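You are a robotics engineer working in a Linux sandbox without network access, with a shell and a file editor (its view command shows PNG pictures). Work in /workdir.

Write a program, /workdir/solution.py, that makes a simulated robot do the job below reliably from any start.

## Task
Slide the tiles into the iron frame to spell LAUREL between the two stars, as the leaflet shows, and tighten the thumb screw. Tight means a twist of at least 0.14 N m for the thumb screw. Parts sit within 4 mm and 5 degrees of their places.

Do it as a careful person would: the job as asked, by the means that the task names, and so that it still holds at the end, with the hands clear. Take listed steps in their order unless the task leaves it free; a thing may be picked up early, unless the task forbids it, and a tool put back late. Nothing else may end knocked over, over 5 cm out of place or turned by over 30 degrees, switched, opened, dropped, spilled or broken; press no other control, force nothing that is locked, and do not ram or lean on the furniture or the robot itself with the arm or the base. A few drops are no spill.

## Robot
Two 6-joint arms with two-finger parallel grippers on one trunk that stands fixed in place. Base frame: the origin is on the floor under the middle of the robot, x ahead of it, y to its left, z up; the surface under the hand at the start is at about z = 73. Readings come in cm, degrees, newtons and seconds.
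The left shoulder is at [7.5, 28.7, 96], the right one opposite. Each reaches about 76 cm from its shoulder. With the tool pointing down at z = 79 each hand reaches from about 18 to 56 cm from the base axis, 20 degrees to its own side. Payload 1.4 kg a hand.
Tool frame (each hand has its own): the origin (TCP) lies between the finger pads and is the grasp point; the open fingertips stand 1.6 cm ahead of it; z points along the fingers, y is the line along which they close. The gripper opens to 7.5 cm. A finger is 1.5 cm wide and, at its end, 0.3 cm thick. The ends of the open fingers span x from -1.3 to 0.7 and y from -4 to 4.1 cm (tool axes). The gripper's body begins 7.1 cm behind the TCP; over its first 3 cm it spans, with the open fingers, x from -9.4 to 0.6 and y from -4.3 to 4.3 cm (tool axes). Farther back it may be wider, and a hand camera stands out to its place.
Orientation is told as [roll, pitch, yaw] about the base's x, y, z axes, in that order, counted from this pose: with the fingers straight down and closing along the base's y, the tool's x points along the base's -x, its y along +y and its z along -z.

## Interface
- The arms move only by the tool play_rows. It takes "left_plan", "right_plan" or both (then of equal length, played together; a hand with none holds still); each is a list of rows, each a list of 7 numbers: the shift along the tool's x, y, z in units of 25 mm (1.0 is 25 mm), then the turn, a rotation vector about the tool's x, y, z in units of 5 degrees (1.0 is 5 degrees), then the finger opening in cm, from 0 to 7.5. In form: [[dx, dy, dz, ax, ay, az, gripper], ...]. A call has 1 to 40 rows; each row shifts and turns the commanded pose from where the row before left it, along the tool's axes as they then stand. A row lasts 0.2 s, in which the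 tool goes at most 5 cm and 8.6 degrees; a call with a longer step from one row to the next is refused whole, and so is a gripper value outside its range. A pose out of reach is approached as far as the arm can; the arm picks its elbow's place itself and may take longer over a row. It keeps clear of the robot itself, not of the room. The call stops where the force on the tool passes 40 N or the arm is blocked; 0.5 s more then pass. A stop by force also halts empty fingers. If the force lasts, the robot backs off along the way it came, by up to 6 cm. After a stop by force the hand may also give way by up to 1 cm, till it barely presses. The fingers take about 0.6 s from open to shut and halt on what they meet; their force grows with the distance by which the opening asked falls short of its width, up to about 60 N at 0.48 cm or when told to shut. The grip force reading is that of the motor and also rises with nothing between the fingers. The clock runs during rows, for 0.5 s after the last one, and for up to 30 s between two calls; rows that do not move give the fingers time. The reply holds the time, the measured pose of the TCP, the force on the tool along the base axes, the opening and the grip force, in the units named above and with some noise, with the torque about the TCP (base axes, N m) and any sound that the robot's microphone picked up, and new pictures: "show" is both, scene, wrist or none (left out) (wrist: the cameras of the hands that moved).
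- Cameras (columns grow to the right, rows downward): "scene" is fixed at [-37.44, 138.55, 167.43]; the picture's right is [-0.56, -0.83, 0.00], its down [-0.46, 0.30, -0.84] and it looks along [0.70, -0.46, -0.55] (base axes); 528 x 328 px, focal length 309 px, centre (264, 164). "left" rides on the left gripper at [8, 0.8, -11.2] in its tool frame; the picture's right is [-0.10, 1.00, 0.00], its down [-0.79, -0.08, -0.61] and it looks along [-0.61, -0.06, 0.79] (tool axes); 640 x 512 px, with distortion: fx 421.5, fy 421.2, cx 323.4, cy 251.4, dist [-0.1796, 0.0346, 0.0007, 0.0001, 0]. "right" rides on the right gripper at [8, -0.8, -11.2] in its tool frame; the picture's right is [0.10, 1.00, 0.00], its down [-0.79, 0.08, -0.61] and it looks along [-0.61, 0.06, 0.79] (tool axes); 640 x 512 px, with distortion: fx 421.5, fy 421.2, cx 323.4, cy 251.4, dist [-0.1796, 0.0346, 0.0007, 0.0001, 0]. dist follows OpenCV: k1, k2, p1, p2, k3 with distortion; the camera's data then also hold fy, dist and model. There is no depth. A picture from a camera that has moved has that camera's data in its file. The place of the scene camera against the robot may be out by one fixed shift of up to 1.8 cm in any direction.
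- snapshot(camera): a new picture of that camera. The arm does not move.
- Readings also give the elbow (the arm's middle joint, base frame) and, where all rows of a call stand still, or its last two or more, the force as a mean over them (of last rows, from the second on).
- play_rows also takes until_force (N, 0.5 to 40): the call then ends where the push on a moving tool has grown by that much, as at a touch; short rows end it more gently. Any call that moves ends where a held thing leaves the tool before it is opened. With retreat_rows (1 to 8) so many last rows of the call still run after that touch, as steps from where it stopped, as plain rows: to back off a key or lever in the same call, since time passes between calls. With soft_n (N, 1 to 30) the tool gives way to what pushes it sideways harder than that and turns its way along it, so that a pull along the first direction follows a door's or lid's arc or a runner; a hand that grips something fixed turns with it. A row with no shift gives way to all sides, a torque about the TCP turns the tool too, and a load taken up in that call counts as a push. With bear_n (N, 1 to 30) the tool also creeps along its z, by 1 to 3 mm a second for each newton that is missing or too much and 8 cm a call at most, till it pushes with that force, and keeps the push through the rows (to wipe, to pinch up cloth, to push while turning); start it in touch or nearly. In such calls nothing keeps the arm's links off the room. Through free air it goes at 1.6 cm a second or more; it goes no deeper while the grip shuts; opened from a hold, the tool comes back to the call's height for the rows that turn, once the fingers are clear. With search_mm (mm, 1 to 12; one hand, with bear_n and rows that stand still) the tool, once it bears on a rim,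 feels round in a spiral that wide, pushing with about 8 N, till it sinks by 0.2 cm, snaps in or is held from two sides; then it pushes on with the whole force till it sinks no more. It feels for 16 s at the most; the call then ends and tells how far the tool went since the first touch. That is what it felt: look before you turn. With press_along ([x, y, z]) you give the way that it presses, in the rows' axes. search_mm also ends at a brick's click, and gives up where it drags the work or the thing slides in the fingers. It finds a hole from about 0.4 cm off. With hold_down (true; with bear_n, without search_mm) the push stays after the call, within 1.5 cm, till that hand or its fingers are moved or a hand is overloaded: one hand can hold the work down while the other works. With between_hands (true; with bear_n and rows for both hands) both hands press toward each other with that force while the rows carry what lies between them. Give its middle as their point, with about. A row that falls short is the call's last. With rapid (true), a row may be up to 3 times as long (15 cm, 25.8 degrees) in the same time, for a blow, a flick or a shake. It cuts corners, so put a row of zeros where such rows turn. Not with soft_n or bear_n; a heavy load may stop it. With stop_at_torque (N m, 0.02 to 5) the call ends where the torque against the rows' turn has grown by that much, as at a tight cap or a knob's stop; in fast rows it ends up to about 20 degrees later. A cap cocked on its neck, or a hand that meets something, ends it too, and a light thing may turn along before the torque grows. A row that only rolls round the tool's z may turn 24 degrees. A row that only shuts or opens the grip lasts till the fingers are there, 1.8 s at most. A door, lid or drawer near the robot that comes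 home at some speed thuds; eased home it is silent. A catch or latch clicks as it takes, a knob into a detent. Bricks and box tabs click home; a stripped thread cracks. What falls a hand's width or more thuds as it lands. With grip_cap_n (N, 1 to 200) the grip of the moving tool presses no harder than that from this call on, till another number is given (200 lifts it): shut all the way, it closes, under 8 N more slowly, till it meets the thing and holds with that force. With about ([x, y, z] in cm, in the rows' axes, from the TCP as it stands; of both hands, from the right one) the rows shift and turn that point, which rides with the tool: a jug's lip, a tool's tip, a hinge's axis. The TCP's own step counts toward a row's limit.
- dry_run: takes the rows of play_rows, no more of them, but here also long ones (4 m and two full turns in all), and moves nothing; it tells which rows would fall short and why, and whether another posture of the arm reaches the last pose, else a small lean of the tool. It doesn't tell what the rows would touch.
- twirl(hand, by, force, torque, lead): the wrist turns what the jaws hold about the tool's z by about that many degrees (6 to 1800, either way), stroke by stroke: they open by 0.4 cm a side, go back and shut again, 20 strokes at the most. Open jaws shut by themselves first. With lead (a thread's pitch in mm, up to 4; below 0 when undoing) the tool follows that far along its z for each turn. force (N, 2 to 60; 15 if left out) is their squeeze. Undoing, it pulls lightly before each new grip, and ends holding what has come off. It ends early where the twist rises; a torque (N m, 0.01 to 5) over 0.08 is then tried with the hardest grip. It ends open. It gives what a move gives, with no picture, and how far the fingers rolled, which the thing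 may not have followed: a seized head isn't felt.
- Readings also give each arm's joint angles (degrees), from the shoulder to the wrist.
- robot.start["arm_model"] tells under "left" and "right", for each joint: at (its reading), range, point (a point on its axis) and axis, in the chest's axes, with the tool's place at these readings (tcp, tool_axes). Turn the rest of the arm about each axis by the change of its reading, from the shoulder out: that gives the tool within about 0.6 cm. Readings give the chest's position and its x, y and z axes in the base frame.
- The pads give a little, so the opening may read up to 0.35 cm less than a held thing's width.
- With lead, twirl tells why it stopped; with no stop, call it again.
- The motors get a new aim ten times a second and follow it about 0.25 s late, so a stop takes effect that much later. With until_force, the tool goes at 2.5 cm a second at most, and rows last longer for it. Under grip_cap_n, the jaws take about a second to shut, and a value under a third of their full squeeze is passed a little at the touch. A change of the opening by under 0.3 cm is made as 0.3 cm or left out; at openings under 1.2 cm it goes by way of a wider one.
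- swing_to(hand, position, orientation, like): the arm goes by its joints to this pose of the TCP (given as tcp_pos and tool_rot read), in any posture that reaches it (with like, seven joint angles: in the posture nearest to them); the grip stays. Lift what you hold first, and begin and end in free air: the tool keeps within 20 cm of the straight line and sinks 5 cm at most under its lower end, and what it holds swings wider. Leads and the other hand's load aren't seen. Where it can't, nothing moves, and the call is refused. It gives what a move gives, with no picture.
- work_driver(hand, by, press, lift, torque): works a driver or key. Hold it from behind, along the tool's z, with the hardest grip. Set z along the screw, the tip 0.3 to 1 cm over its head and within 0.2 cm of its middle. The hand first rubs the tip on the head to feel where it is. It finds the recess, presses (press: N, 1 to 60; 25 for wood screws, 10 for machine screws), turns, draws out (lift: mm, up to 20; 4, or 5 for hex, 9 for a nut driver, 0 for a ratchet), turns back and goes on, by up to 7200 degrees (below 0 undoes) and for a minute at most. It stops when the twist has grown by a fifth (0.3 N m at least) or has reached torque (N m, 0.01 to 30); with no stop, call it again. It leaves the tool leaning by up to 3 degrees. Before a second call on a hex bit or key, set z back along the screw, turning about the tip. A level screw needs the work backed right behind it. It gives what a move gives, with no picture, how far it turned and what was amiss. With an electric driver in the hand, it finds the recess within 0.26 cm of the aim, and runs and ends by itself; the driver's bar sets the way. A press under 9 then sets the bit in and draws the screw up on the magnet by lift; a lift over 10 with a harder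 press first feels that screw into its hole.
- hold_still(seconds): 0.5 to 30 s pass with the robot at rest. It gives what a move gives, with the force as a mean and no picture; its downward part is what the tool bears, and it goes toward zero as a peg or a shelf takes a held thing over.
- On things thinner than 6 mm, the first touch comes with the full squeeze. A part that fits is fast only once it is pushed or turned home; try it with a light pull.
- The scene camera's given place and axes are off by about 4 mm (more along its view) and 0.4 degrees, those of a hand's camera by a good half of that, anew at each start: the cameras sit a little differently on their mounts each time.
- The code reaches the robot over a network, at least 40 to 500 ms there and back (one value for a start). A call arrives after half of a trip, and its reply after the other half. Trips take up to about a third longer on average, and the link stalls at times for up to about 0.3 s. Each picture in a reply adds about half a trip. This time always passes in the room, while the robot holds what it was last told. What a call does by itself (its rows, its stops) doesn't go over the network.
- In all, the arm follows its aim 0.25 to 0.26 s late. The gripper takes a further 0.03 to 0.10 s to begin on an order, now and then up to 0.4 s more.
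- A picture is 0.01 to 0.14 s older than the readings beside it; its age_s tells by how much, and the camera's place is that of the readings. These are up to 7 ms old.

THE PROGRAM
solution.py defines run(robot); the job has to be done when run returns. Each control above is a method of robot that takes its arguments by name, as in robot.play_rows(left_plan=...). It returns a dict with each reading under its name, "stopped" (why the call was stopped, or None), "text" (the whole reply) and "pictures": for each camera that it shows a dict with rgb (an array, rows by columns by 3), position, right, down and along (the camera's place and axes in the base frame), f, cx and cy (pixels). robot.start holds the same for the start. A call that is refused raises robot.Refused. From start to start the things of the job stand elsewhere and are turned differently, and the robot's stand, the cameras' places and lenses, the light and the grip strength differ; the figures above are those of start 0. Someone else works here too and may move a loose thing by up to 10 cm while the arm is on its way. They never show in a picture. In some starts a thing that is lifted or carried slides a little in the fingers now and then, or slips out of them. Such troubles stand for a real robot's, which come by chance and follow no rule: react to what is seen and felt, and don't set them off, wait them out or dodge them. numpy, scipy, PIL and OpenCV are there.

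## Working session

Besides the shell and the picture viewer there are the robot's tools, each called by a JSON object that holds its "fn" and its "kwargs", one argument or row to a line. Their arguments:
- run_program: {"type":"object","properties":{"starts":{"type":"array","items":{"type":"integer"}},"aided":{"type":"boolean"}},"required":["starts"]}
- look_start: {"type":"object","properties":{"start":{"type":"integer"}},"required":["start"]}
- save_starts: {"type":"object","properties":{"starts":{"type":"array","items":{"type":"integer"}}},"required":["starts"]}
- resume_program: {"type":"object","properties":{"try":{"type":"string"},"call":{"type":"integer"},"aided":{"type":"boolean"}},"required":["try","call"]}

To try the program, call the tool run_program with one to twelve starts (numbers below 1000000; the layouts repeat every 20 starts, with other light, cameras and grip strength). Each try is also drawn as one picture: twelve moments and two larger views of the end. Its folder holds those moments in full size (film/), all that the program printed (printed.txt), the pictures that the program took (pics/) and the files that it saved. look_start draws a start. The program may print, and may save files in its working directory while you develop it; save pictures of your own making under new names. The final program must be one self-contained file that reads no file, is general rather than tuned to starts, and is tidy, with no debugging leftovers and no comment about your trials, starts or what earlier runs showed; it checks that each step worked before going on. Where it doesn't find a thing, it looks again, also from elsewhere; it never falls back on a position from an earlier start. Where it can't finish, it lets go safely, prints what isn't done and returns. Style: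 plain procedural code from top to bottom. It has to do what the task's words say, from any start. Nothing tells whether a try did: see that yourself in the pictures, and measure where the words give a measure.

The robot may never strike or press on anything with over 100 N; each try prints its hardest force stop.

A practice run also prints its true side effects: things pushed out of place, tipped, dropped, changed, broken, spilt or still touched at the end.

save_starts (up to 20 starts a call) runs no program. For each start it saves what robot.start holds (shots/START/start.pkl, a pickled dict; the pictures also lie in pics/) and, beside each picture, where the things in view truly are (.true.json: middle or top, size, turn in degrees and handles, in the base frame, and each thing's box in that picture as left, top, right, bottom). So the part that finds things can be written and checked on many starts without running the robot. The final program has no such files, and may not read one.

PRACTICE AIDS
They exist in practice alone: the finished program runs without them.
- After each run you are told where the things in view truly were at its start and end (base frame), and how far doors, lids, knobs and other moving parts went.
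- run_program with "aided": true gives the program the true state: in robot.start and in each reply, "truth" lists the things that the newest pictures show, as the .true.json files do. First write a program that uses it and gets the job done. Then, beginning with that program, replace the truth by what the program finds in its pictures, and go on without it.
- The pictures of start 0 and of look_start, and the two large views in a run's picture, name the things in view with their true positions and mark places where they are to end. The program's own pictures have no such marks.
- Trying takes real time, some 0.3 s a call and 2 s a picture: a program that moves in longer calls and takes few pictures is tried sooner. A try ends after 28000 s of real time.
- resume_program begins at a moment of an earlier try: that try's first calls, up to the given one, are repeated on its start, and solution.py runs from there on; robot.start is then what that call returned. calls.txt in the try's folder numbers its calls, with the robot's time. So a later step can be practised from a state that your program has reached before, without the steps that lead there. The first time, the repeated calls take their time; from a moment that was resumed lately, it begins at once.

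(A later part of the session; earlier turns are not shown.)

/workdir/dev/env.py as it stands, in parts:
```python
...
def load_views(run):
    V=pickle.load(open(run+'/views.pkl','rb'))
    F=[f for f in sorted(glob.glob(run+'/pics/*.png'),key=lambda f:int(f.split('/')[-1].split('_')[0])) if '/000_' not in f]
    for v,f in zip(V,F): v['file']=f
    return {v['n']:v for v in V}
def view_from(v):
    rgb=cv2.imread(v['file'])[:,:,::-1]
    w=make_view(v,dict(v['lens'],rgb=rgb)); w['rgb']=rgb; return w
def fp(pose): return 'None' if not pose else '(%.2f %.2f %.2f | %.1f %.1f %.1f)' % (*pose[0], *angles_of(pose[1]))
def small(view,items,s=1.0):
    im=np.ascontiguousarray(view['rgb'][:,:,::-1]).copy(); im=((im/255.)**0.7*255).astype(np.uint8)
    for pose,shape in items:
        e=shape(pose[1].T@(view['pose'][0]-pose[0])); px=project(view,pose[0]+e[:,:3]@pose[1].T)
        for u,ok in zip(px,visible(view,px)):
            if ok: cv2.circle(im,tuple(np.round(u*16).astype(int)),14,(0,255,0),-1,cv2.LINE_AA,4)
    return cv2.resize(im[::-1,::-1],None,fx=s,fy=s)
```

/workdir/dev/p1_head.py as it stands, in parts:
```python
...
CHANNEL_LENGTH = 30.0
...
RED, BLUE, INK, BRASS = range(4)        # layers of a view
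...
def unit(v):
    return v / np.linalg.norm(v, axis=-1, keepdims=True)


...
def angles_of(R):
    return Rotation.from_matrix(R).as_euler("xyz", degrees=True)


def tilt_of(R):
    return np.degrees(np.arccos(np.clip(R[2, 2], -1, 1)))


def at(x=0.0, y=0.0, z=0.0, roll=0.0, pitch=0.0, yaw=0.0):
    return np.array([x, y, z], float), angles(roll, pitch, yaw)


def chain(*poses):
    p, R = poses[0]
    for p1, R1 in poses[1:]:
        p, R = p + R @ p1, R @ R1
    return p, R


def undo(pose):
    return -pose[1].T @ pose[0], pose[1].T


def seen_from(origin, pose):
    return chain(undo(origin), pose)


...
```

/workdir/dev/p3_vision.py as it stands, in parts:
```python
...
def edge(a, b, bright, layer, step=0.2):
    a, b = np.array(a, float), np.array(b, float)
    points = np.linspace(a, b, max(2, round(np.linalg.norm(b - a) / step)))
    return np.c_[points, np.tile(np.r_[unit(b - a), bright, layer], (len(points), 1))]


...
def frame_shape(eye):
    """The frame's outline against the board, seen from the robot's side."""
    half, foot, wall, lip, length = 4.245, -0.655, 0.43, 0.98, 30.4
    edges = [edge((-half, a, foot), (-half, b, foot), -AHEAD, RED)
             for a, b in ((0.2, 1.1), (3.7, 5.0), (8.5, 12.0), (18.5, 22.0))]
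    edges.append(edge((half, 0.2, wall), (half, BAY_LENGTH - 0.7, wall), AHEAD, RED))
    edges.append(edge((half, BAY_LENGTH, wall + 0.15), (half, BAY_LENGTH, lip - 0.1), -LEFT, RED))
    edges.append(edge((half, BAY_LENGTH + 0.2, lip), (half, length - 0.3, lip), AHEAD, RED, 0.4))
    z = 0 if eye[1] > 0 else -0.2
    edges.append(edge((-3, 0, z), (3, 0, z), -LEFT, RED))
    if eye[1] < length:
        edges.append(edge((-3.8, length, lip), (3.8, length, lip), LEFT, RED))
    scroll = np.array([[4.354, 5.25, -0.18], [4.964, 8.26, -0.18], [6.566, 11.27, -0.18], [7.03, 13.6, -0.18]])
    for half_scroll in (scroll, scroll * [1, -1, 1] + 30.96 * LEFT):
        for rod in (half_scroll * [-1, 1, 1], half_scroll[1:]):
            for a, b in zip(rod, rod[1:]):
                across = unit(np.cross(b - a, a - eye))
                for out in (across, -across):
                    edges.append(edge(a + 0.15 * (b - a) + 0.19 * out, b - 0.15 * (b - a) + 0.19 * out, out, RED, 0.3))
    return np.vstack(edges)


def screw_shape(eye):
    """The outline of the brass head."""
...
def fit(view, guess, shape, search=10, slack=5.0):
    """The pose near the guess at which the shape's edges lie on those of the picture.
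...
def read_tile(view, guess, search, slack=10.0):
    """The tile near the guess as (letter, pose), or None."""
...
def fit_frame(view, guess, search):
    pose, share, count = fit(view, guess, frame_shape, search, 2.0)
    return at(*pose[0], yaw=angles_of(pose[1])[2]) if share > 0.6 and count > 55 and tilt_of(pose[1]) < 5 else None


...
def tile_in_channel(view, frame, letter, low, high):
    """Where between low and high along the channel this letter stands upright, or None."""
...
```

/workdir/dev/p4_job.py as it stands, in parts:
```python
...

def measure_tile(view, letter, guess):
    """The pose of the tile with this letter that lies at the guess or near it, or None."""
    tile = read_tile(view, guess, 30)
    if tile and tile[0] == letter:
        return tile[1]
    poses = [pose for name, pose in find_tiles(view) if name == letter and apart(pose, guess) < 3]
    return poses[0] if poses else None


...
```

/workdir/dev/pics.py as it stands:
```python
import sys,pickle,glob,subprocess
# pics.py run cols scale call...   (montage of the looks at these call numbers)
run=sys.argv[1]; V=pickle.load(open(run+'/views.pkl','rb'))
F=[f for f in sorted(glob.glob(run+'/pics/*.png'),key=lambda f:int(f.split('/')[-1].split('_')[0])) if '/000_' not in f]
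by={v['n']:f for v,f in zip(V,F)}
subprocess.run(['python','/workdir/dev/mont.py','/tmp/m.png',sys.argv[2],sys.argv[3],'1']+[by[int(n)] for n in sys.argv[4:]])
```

View /workdir/start0/pics/000_scene.png

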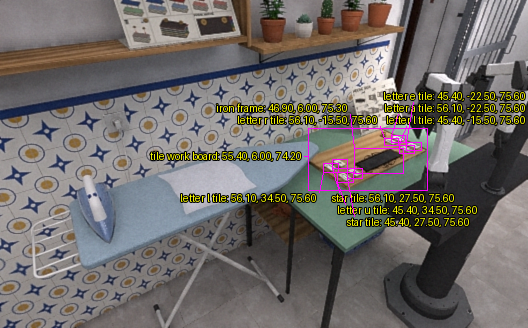

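```bash
cd /workdir; cut -c1-210 runs/011_start1/printed.txt | sed 's/measure_tile //' | head -70
```

```text
[4 4s] calibrate_mount True [-7.46  0.64 12.81]
[6 6s] calibrate_mount True [-7.14 -0.94 12.44]
[8 9s] scan left bend [1.33 0.54 0.  ] tiles U(45.2 39.4 75.8 179) *(45.4 32.4 75.9 0) L(55.9 39.6 76.0 -178) R(57.0 -10.2 76.1 -1) frame None screw [ 66.19 -14.39  74.48]
[11 14s] scan right bend [-0.54 -3.2   0.  ] tiles U(45.2 39.4 75.8 179) *(45.4 32.4 75.9 0) L(55.9 39.6 76.0 -178) R(57.0 -10.2 76.1 -1) E(46.3 -17.8 76.6 3) L(46.5 -10.8 76.4 -3) A(56.7 -17.9 77.0 1) frame (4
[14 21s] hover_over * hand-in-tile (-1.97 -0.41 2.57 | -0.1 -21.1 0.0) in-frame (-2.70 37.21 0.49 | 0.2 -0.8 0.6) w 5.50 F [1.0, -0.4, 0.9] t:0.95/123
[14 21s] hover_over * hand-in-tile (-1.97 -0.41 2.57 | -0.1 -21.1 0.0) in-frame (-2.77 37.19 0.39 | 0.1 -0.4 0.6) w 5.50 F [1.0, -0.4, 0.9] t:0.95/123 t:0.98/128
[16 24s] pick_tile * hand-in-tile (-0.76 0.14 -0.79 | -0.2 -21.3 0.4) in-frame (-2.73 36.98 0.41 | 0.1 -0.5 0.3) w 5.50 F [-1.4, -0.3, 0.5] t:0.96/125
[18 25s] pick_tile * hand-in-tile (-0.51 0.10 -0.71 | 0.1 -21.8 -0.1) in-frame (-2.73 36.98 0.48 | 0.2 -0.7 0.3) w 5.50 F [0.9, -0.2, -1.1] t:0.98/127
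[21 29s] pick_tile * hand-in-tile (-0.50 0.02 -0.72 | 0.1 -21.9 -0.3) in-frame (-3.03 37.12 2.79 | 0.1 0.0 0.5) w 3.39 F [-0.1, 0.1, -1.7] t:0.98/88
[25 40s] insert_tile * -> False
[28 49s] hover_over * hand-in-tile (-2.84 -0.53 2.24 | 1.0 -20.7 2.8) in-frame (-12.60 4.74 -1.30 | -1.0 -1.2 -3.0) w 5.50 F [-0.3, -1.6, 0.7] t:0.98/128
[28 49s] hover_over * hand-in-tile (-2.84 -0.53 2.24 | 1.0 -20.7 2.8) in-frame (-12.71 4.85 -1.44 | -0.5 -0.6 -3.0) w 5.50 F [-0.3, -1.6, 0.7] t:0.98/128 t:0.99/129
[30 51s] pick_tile * hand-in-tile (-0.80 -0.05 -0.53 | -0.1 -21.6 0.5) in-frame (-12.58 4.79 -1.50 | -0.7 -0.8 -3.5) w 5.50 F [-1.5, -1.5, 1.9] t:0.94/122
[33 56s] pick_tile * hand-in-tile (-0.80 -0.01 -0.53 | 0.1 -21.6 -0.5) in-frame (-12.64 4.62 2.57 | -1.3 -0.4 -2.6) w 3.41 F [-0.4, -1.2, -2.1] t:0.84/79
[35 59s] seat_tile * hand-in-tile (-0.76 -0.01 -0.56 | 0.1 -21.8 -0.5) in-frame (-0.16 2.73 2.95 | -0.2 6.4 -0.0) w 3.41 F [-2.8, -1.6, -0.3] t:0.95/89
[37 61s] seat_tile * hand-in-tile (-0.76 -0.01 -0.56 | 0.0 -21.8 -0.5) in-frame (-0.39 2.69 1.54 | -0.4 6.4 -0.1) w 3.41 F [2.0, 0.3, -0.2] t:0.95/88
[39 62s] seat_tile * hand-in-tile (-0.76 -0.01 -0.56 | -0.0 -21.8 -0.5) in-frame (-0.36 2.82 1.87 | -0.1 6.7 0.0) w 3.41 F [0.6, 0.0, -0.6] t:0.95/88
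[41 64s] seat_tile * hand-in-tile (-0.76 -0.01 -0.56 | 0.0 -21.8 -0.6) in-frame (-0.33 2.82 1.70 | -0.0 6.5 -0.1) w 3.39 F [3.0, 2.5, -1.1] t:0.98/89
[45 70s] seat_tile * hand-in-tile (-0.43 0.07 -0.43 | 0.4 -20.9 -0.6) in-frame (0.05 3.20 0.69 | -0.2 -0.7 -0.1) w 4.40 F [2.2, 0.9, -0.4] f:0.71/106 t:0.95/124
[48 76s] push_home * hand-in-tile (-0.29 0.32 0.13 | 16.7 -21.2 -0.8) in-frame (-0.11 9.52 0.59 | 0.0 -0.7 0.7) w 4.42 F [-2.3, -2.0, 0.5] t:0.87/104
[50 81s] push_home * hand-in-tile (-0.27 0.32 0.11 | 16.9 -21.5 -1.1) in-frame (-0.18 15.90 0.69 | -0.1 -0.7 1.0) w 4.42 F [-2.0, -1.5, 1.1] t:0.87/104
[52 85s] push_home * hand-in-tile (-0.36 0.19 0.41 | 24.7 -21.5 -1.2) in-frame (-0.20 22.38 0.72 | -0.0 -0.7 0.9) w 4.42 F [-3.7, -4.2, 0.1] t:0.92/112
[54 90s] push_home * hand-in-tile None in-frame None w 4.40 F [-2.2, -1.5, 0.6] t:0.15/18
[54 90s] push_home * hand-in-tile (-0.63 5.95 0.71 | 37.2 -29.3 -1.0) in-frame (-0.23 23.25 0.81 | -0.2 -0.6 0.7) w 4.40 F [-2.2, -1.5, 0.6] t:0.15/18 t:0.88/103
[58 101s] push_home * hand-in-tile None in-frame None w 4.40 F [1.4, 0.8, -0.6] t:0.15/16
[58 101s] push_home * hand-in-tile (-0.79 6.11 0.72 | 37.7 -29.7 -0.5) in-frame (-0.24 23.11 0.87 | -0.5 -0.4 -0.1) w 4.40 F [1.4, 0.8, -0.6] t:0.15/16 t:0.77/94
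[62 111s] push_home * hand-in-tile None in-frame None w 4.40 F [0.2, 0.2, 0.7] t:0.12/15 t:0.91/118
[62 111s] push_home * hand-in-tile (-0.80 5.29 0.77 | 37.4 -29.2 -0.8) in-frame (-0.15 23.85 0.83 | -0.2 -0.7 0.4) w 4.40 F [0.2, 0.2, 0.7] t:0.12/15 t:0.91/118 t:0.84/86
[66 121s] push_home * hand-in-tile None in-frame None w 4.40 F [-3.8, -4.0, 1.2] t:0.45/44 t:0.95/124
[66 121s] push_home * hand-in-tile None in-frame None w 4.40 F [-3.8, -4.0, 1.2] t:0.45/44 t:0.95/124 t:0.35/45 t:0.95/124
[66 121s] LOST * w 4.4
[71 132s] scan left bend [ 1.21  0.93 -0.01] tiles L(55.9 39.6 76.0 -178) R(57.0 -10.2 76.1 -1) E(46.3 -17.8 76.6 3) L(46.5 -10.8 76.4 -3) A(56.7 -17.9 77.0 1) U(45.1 39.5 75.8 180) *(47.0 21.6 75.9 1) *(55.9 3
[71 132s] insert_tile * -> False
[73 136s] hover_over * hand-in-tile (-2.11 -0.10 2.56 | -0.2 -21.1 -0.1) in-frame (8.37 37.58 0.40 | -0.0 -0.4 3.8) w 5.50 F [-2.5, -1.0, 1.0] t:0.95/124
[73 136s] hover_over * hand-in-tile (-2.11 -0.10 2.56 | -0.2 -21.1 -0.1) in-frame (8.33 37.58 0.35 | 0.0 -0.2 3.8) w 5.50 F [-2.5, -1.0, 1.0] t:0.95/124 t:0.98/127
[75 138s] pick_tile * hand-in-tile (-0.46 0.02 -0.51 | -0.1 -21.8 0.1) in-frame (8.37 37.55 0.36 | 0.1 -0.4 3.9) w 5.50 F [-2.2, -0.8, 0.3] t:0.98/127
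[78 143s] pick_tile * hand-in-tile (-0.33 0.02 -0.57 | 0.1 -21.9 -0.6) in-frame (8.14 37.55 2.35 | -0.1 0.3 4.6) w 3.41 F [-1.3, -0.5, -1.1] t:0.98/93
[82 155s] insert_tile * -> False
[85 164s] hover_over * hand-in-tile (-2.62 -0.43 2.47 | 0.4 -21.3 1.8) in-frame (-12.52 4.54 -1.55 | -0.6 -0.7 -1.7) w 5.41 F [-0.2, 0.3, 1.3] t:0.98/128
[85 164s] hover_over * hand-in-tile (-2.62 -0.43 2.47 | 0.5 -21.3 1.8) in-frame (-12.58 4.61 -1.63 | -0.3 -0.3 -1.7) w 5.41 F [-0.2, 0.3, 1.3] t:0.98/128 t:0.98/127
[87 166s] pick_tile * hand-in-tile (-1.07 -0.34 -0.50 | -0.8 -21.3 0.9) in-frame (-12.43 4.53 -1.66 | -0.2 -0.5 -2.0) w 5.39 F [-2.8, -1.8, 3.8] t:0.90/117
[89 168s] pick_tile * hand-in-tile (-0.95 -0.28 -0.52 | -0.7 -21.3 0.5) in-frame (-12.41 4.53 -1.67 | -0.2 -0.4 -2.0) w 5.39 F [-4.1, -1.4, 3.5] t:0.95/124
[92 172s] pick_tile * hand-in-tile (-0.30 -0.01 -0.49 | 0.6 -22.2 -0.5) in-frame (-12.47 4.57 2.73 | -0.2 -0.3 -1.8) w 3.39 F [0.9, 1.2, -1.2] t:0.89/85
[94 175s] seat_tile * hand-in-tile (-0.24 0.00 -0.53 | 0.8 -22.5 -0.3) in-frame (-0.49 2.61 2.68 | -0.8 6.5 -0.7) w 3.39 F [-2.1, -1.6, 0.0] t:1.00/96
[96 177s] seat_tile * hand-in-tile (-0.26 -0.01 -0.52 | 0.7 -22.4 -0.5) in-frame (-0.36 2.93 1.81 | -0.1 6.2 0.4) w 3.39 F [-3.2, -1.8, 0.6] t:0.97/92
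[98 178s] seat_tile * hand-in-tile (-0.23 0.01 -0.54 | 0.8 -22.6 -0.3) in-frame (-0.24 2.95 2.05 | -0.1 6.0 -0.1) w 3.39 F [0.8, 0.3, -0.7] t:0.94/90
[101 183s] seat_tile * hand-in-tile (-0.15 0.08 -0.45 | 0.9 -21.7 -0.6) in-frame (0.08 3.14 0.67 | 0.2 -0.5 0.1) w 4.40 F [0.9, 0.0, -0.5] f:0.67/100 t:1.00/130
[103 189s] REPLY play_rows stopped in row 14 (right hand): the force on the tool changed by as much as was asked; the commanded pose now lies on the row's line, as far along as the tool got 
[105 190s] push_home * hand-in-tile (-0.41 0.40 -0.52 | 5.9 -20.3 0.5) in-frame (-0.00 3.28 0.64 | 0.4 -0.3 0.4) w 4.40 F [0.5, 0.4, 0.4] t:0.97/107
[106 194s] REPLY play_rows stopped in row 13 (right hand): the force on the tool changed by as much as was asked; the commanded pose now lies on the row's line, as far along as the tool got 
[108 195s] push_home * hand-in-tile (-0.41 0.39 -0.57 | 4.8 -20.0 0.6) in-frame (0.03 3.22 0.68 | 0.3 -0.3 0.2) w 4.40 F [1.7, 1.4, -0.8] t:0.96/106
[109 199s] REPLY play_rows stopped in row 15 (right hand): the force on the tool changed by as much as was asked; the commanded pose now lies on the row's line, as far along as the tool got 
[111 200s] push_home * hand-in-tile (-0.41 0.38 -0.58 | 4.4 -20.1 0.7) in-frame (-0.03 3.28 0.66 | 0.3 -0.3 0.2) w 4.40 F [0.9, 1.0, 0.4] t:0.95/105
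[112 204s] REPLY play_rows stopped in row 15 (right hand): the force on the tool changed by as much as was asked; the commanded pose now lies on the row's line, as far along as the tool got 
[114 205s] push_home * hand-in-tile (-0.41 0.37 -0.58 | 3.8 -20.1 0.9) in-frame (-0.07 3.31 0.67 | 0.3 -0.3 0.2) w 4.40 F [0.9, -1.1, 0.5] t:0.97/107
[116 209s] push_home * hand-in-tile (-0.37 0.42 -0.63 | 4.4 -20.3 0.5) in-frame (-0.25 3.84 0.64 | 0.9 -0.1 0.5) w 4.48 F [-0.7, -8.7, 6.6] t:0.98/108
[117 215s] REPLY play_rows stopped in row 16 (right hand): the force on the tool changed by as much as was asked; the commanded pose now lies on the row's line, as far along as the tool got 
[119 216s] push_home * hand-in-tile (-0.41 0.36 -0.60 | 3.1 -20.5 1.0) in-frame (-0.05 3.33 0.65 | 0.3 -0.3 0.3) w 4.40 F [0.1, 0.5, 0.2] t:0.94/103
[120 220s] REPLY play_rows stopped in row 15 (right hand): the force on the tool changed by as much as was asked; the commanded pose now lies on the row's line, as far along as the tool got 
[122 221s] push_home * hand-in-tile (-0.42 0.36 -0.61 | 3.0 -20.9 1.2) in-frame (-0.05 3.33 0.66 | 0.3 -0.3 0.3) w 4.40 F [0.7, 0.3, -1.1] t:0.98/108
[123 226s] REPLY play_rows stopped in row 15 (right hand): the force on the tool changed by as much as was asked; the commanded pose now lies on the row's line, as far along as the tool got 
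[125 227s] push_home * hand-in-tile (-0.42 0.38 -0.59 | 2.9 -21.1 1.3) in-frame (-0.03 3.27 0.66 | 0.2 -0.3 0.2) w 4.40 F [0.1, -0.3, 0.4] t:0.99/109
[126 231s] REPLY play_rows stopped in row 15 (right hand): the force on the tool changed by as much as was asked; the commanded pose now lies on the row's line, as far along as the tool got 
[128 232s] push_home * hand-in-tile (-0.42 0.38 -0.58 | 2.6 -20.9 1.3) in-frame (-0.04 3.28 0.66 | 0.3 -0.4 0.2) w 4.40 F [-0.1, 0.9, 0.7] t:0.95/106
[128 232s] LOST * w 4.4
[132 238s] scan right bend [ 0.34 -2.31 -0.02] tiles L(55.9 39.6 76.0 -178) R(57.0 -10.2 76.1 -1) U(45.1 39.5 75.8 180) E(45.9 -17.9 76.2 3) L(45.8 -10.8 76.4 -4) *(47.4 -1.4 76.4 -1) *(47.7 21.1 76.2 -0) A(56.
[132 238s] insert_tile * -> False
[134 241s] hover_over * hand-in-tile (-1.87 0.03 2.98 | -0.1 -21.6 -0.1) in-frame (0.06 3.06 0.68 | 0.2 -0.3 -0.1) w 5.62 F [0.1, -0.3, 0.0] t:0.96/125
[134 241s] hover_over * hand-in-tile (-1.87 0.03 2.98 | -0.1 -21.6 -0.1) in-frame (0.03 3.04 0.64 | 0.1 -0.2 -0.1) w 5.62 F [0.1, -0.3, 0.0] t:0.96/125 t:0.95/123
[137 250s] REPLY play_rows stopped in row 15 (right hand): the force on the tool changed by as much as was asked; the commanded pose now lies on the row's line, as far along as the tool got 
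```

View /workdir/runs/010_start0/film.png

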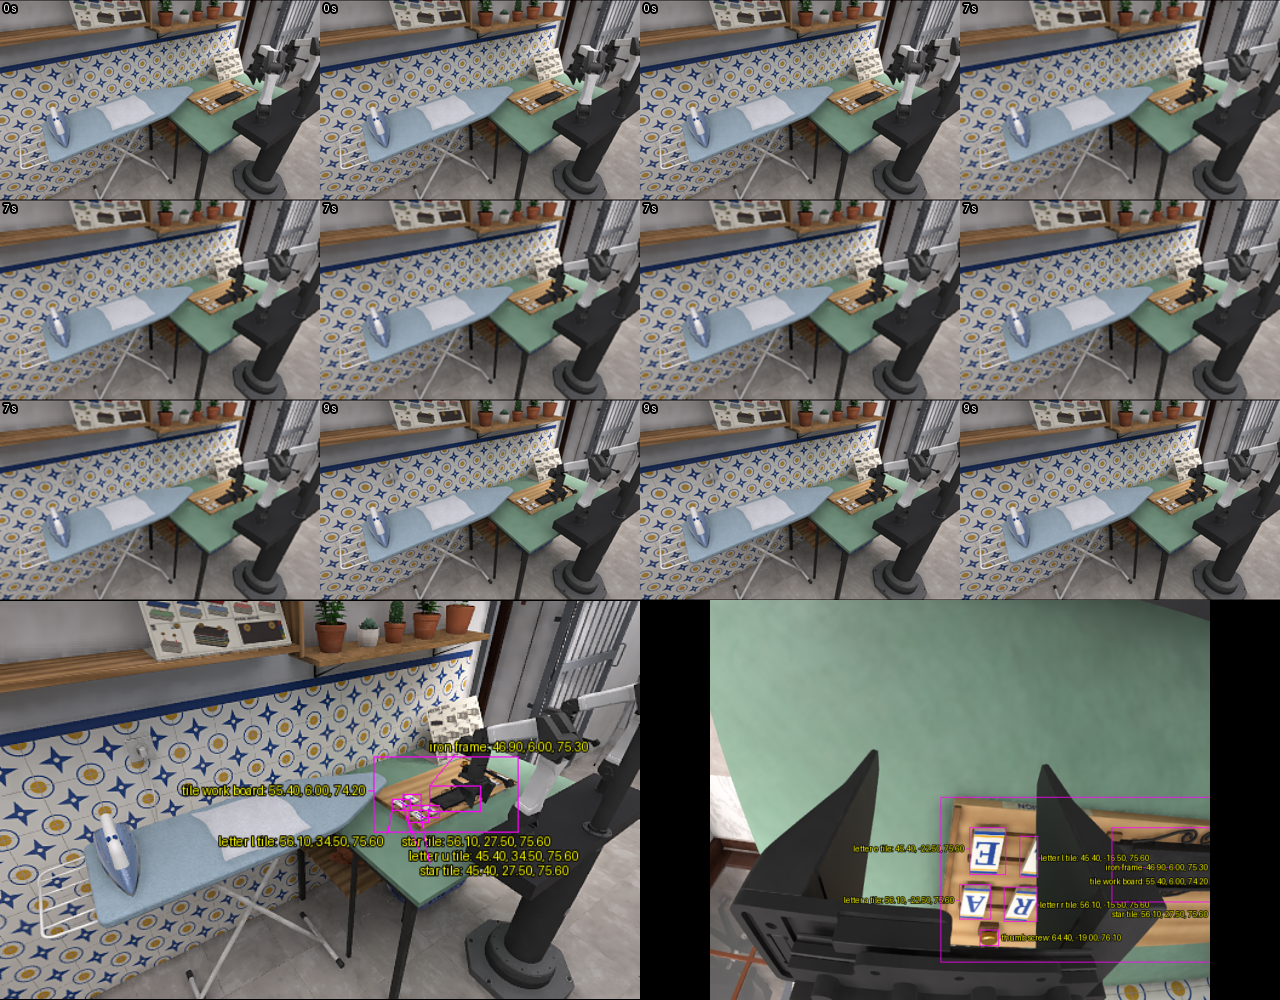

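```bash
cd /workdir; cat dev/mont.py; python dev/pics.py runs/011_start1 3 0.75 35 45 48 52 54 105; cat runs/011_start1/calls.txt | head -5
```

```text
import sys
from PIL import Image, ImageDraw
# usage: mont.py out cols scale rot180(0/1) files...
out,cols,scale,rot=sys.argv[1],int(sys.argv[2]),float(sys.argv[3]),int(sys.argv[4])
fs=sys.argv[5:]
ims=[Image.open(f).convert('RGB') for f in fs]
w=int(max(i.width for i in ims)*scale);h=int(max(i.height for i in ims)*scale)
W=Image.new('RGB',(w*cols,h*((len(fs)+cols-1)//cols)))
for k,(f,i) in enumerate(zip(fs,ims)):
    if rot: i=i.rotate(180)
    i=i.resize((int(i.width*scale),int(i.height*scale)),Image.LANCZOS)
    ImageDraw.Draw(i).text((3,3),f.split('/')[-1],fill=(255,255,0))
    W.paste(i,(w*(k%cols),h*(k//cols)))
W.save(out)
1 0.8 s swing_to
2 1.6 s swing_to
3 3.9 s play_rows
4 4.0 s snapshot
5 6.3 s play_rows
```

View /tmp/m.png

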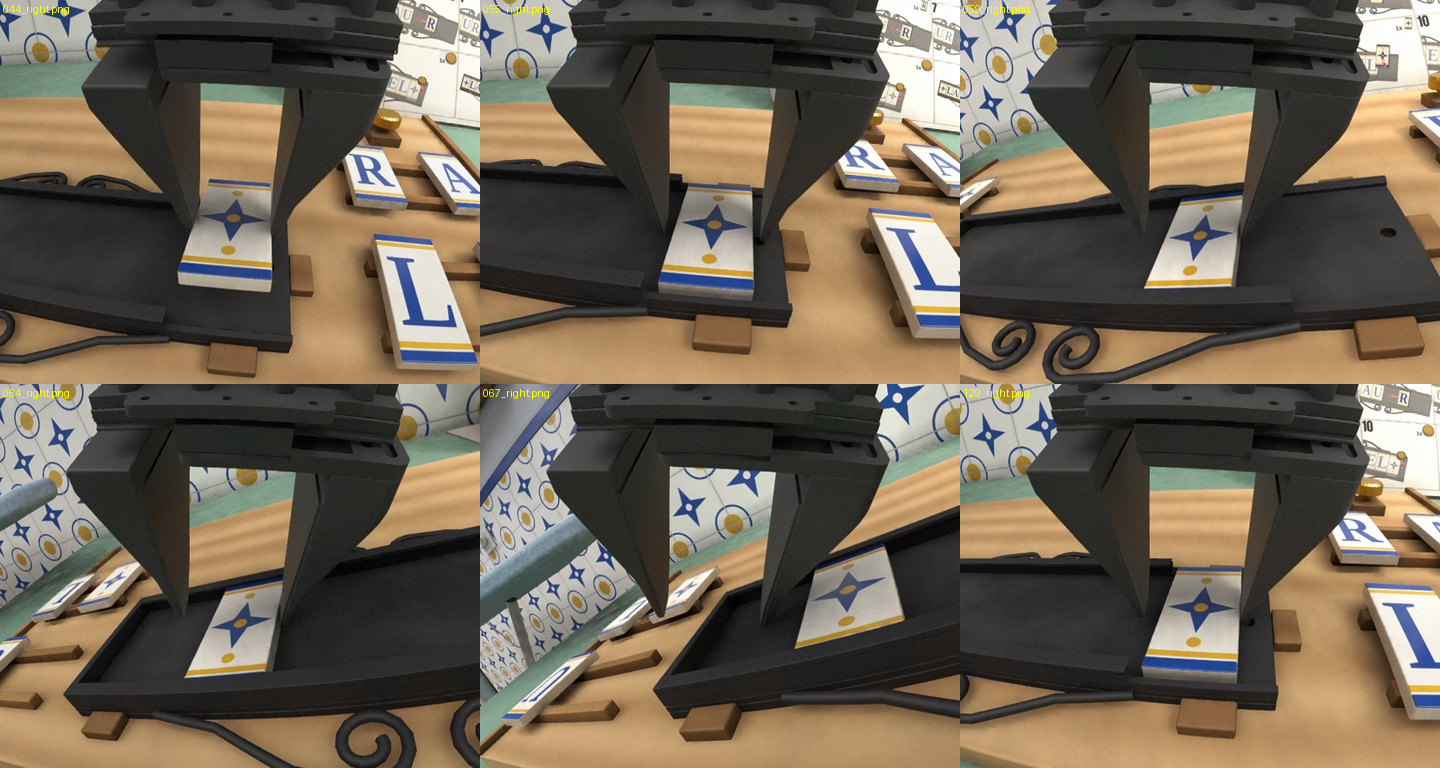

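```bash
cd /workdir; python - <<'E'
import re
s=open('dev/p3_vision.py').read()
s=s.replace("for a, b in ((0.2, 1.1), (3.7, 5.0), (8.5, 12.0), (18.5, 22.0))]","for a, b in ((0.2, 1.1), (3.7, 5.0), (8.5, 12.0), (18.5, 22.0), (25.8, 26.7), (29.3, 30.2))]")
s=s.replace("""        for rod in (half_scroll * [-1, 1, 1], half_scroll[1:]):
            for a, b in zip(rod, rod[1:]):
                across = unit(np.cross(b - a, a - eye))
                for out in (across, -across):
                    edges.append(edge(a + 0.15 * (b - a) + 0.19 * out, b - 0.15 * (b - a) + 0.19 * out, out, RED, 0.3))
    return np.vstack(edges)
""","""        for rod in (half_scroll * [-1, 1, 1], half_scroll[1:]):
            for a, b in zip(rod, rod[1:]):
                across = unit(np.cross(b - a, a - eye))
                for out in (across, -across):
                    edges.append(edge(a + 0.15 * (b - a) + 0.19 * out, b - 0.15 * (b - a) + 0.19 * out, out, RED, 0.3))
    edges = np.vstack(edges)
    x, z = edges[:, 0], edges[:, 2]
    return edges[(x <= half) | (z + (eye[2] - z) * (x - half) / np.maximum(x - eye[0], 0.1) > lip + 0.2)]
""")
s=s.replace("""    pose, share, count = fit(view, guess, frame_shape, search, 2.0)
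    return at(*pose[0], yaw=angles_of(pose[1])[2]) if share > 0.6 and count > 55 and tilt_of(pose[1]) < 5 else None
""","""    \"\"\"The frame near the guess, laid level about the place of its channel nearest to the camera, or None.\"\"\"
    pose, share, count = fit(view, guess, frame_shape, search, 2.0)
    if share < 0.6 or count < 55 or tilt_of(pose[1]) > 5:
        return None
    near = at(y=np.clip(seen_from(pose, view["pose"])[0][1], 0, CHANNEL_LENGTH))
    return chain(at(*chain(pose, near)[0], yaw=angles_of(pose[1])[2]), undo(near))
""")
open('dev/p3_vision.py','w').write(s)
E
cat > /tmp/t1.py <<'E'
exec(open('/workdir/dev/env.py').read())
V=load_views('/workdir/runs/011_start1')
ims=[]
for n in (35,41,45,48,50,52,54,58,105):
    v=V[n]; w=view_from(v)
    t0=time.time()
    pose,share,count=fit(w,v['frame'],frame_shape,24,2.0)
    fr=fit_frame(w,v['frame'],24)
    y=fr and tile_in_channel(w,fr,'*',2,29)
    t=y and read_tile(w,chain(fr,at(0,y,0.7)),6)
    print(n,fp(pose),'%.2f %d'%(share,count),'flat',fp(fr),'y',y,'tile',t and fp(seen_from(fr,t[1])),'%.2fs'%(time.time()-t0))
    ims.append(small(w,[(pose,frame_shape)],0.75))
cv2.imwrite('/tmp/m.png',np.vstack([np.hstack(ims[i:i+3]) for i in (0,3,6)]))
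E
python /tmp/t1.py
```

```text
35 (47.53 -4.71 75.58 | -3.0 0.2 -2.0) 0.52 90 flat None y None tile None 0.08s
41 (47.43 -4.51 75.68 | -0.5 -0.8 -0.7) 0.68 106 flat (47.43 -4.52 75.67 | 0.0 0.0 -0.7) y None tile None 0.09s
45 (47.48 -4.63 75.54 | -0.2 -0.6 -0.6) 0.68 88 flat (47.48 -4.63 75.54 | 0.0 0.0 -0.6) y 3.1999999999999993 tile (0.05 3.20 0.70 | -0.2 -0.7 -0.0) 0.10s
48 (47.48 -4.44 75.39 | -0.1 -0.9 -0.2) 0.82 168 flat (47.48 -4.44 75.38 | 0.0 0.0 -0.2) y 9.349999999999998 tile (-0.06 9.33 0.76 | 0.0 -0.7 0.4) 0.10s
50 (47.74 -4.54 75.26 | 0.3 -2.3 0.3) 0.61 116 flat (47.73 -4.54 75.33 | 0.0 0.0 0.3) y 15.95 tile (-0.20 15.82 0.91 | -0.1 -0.7 0.2) 0.10s
52 (47.56 -4.92 75.42 | 0.8 -0.0 0.7) 0.72 92 flat (47.56 -4.92 75.68 | 0.0 0.0 0.7) y 22.6 tile (0.22 22.68 0.59 | -0.1 -0.7 -0.4) 0.10s
54 (47.77 -4.74 75.46 | 0.7 -0.1 1.3) 0.83 80 flat (47.77 -4.74 75.72 | 0.0 0.0 1.3) y 23.35 tile (0.22 23.37 0.63 | -0.1 -0.6 -1.1) 0.09s
58 (47.75 -4.75 75.52 | 0.7 -0.2 1.2) 0.83 79 flat (47.75 -4.75 75.78 | 0.0 0.0 1.2) y 23.2 tile (0.22 23.25 0.63 | -0.2 -0.4 -1.9) 0.09s
105 (47.40 -4.51 75.41 | 0.2 -0.1 -0.4) 0.72 96 flat (47.40 -4.51 75.42 | 0.0 0.0 -0.4) y 3.25 tile (0.06 3.25 0.71 | 0.3 -0.3 0.1) 0.10s
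```

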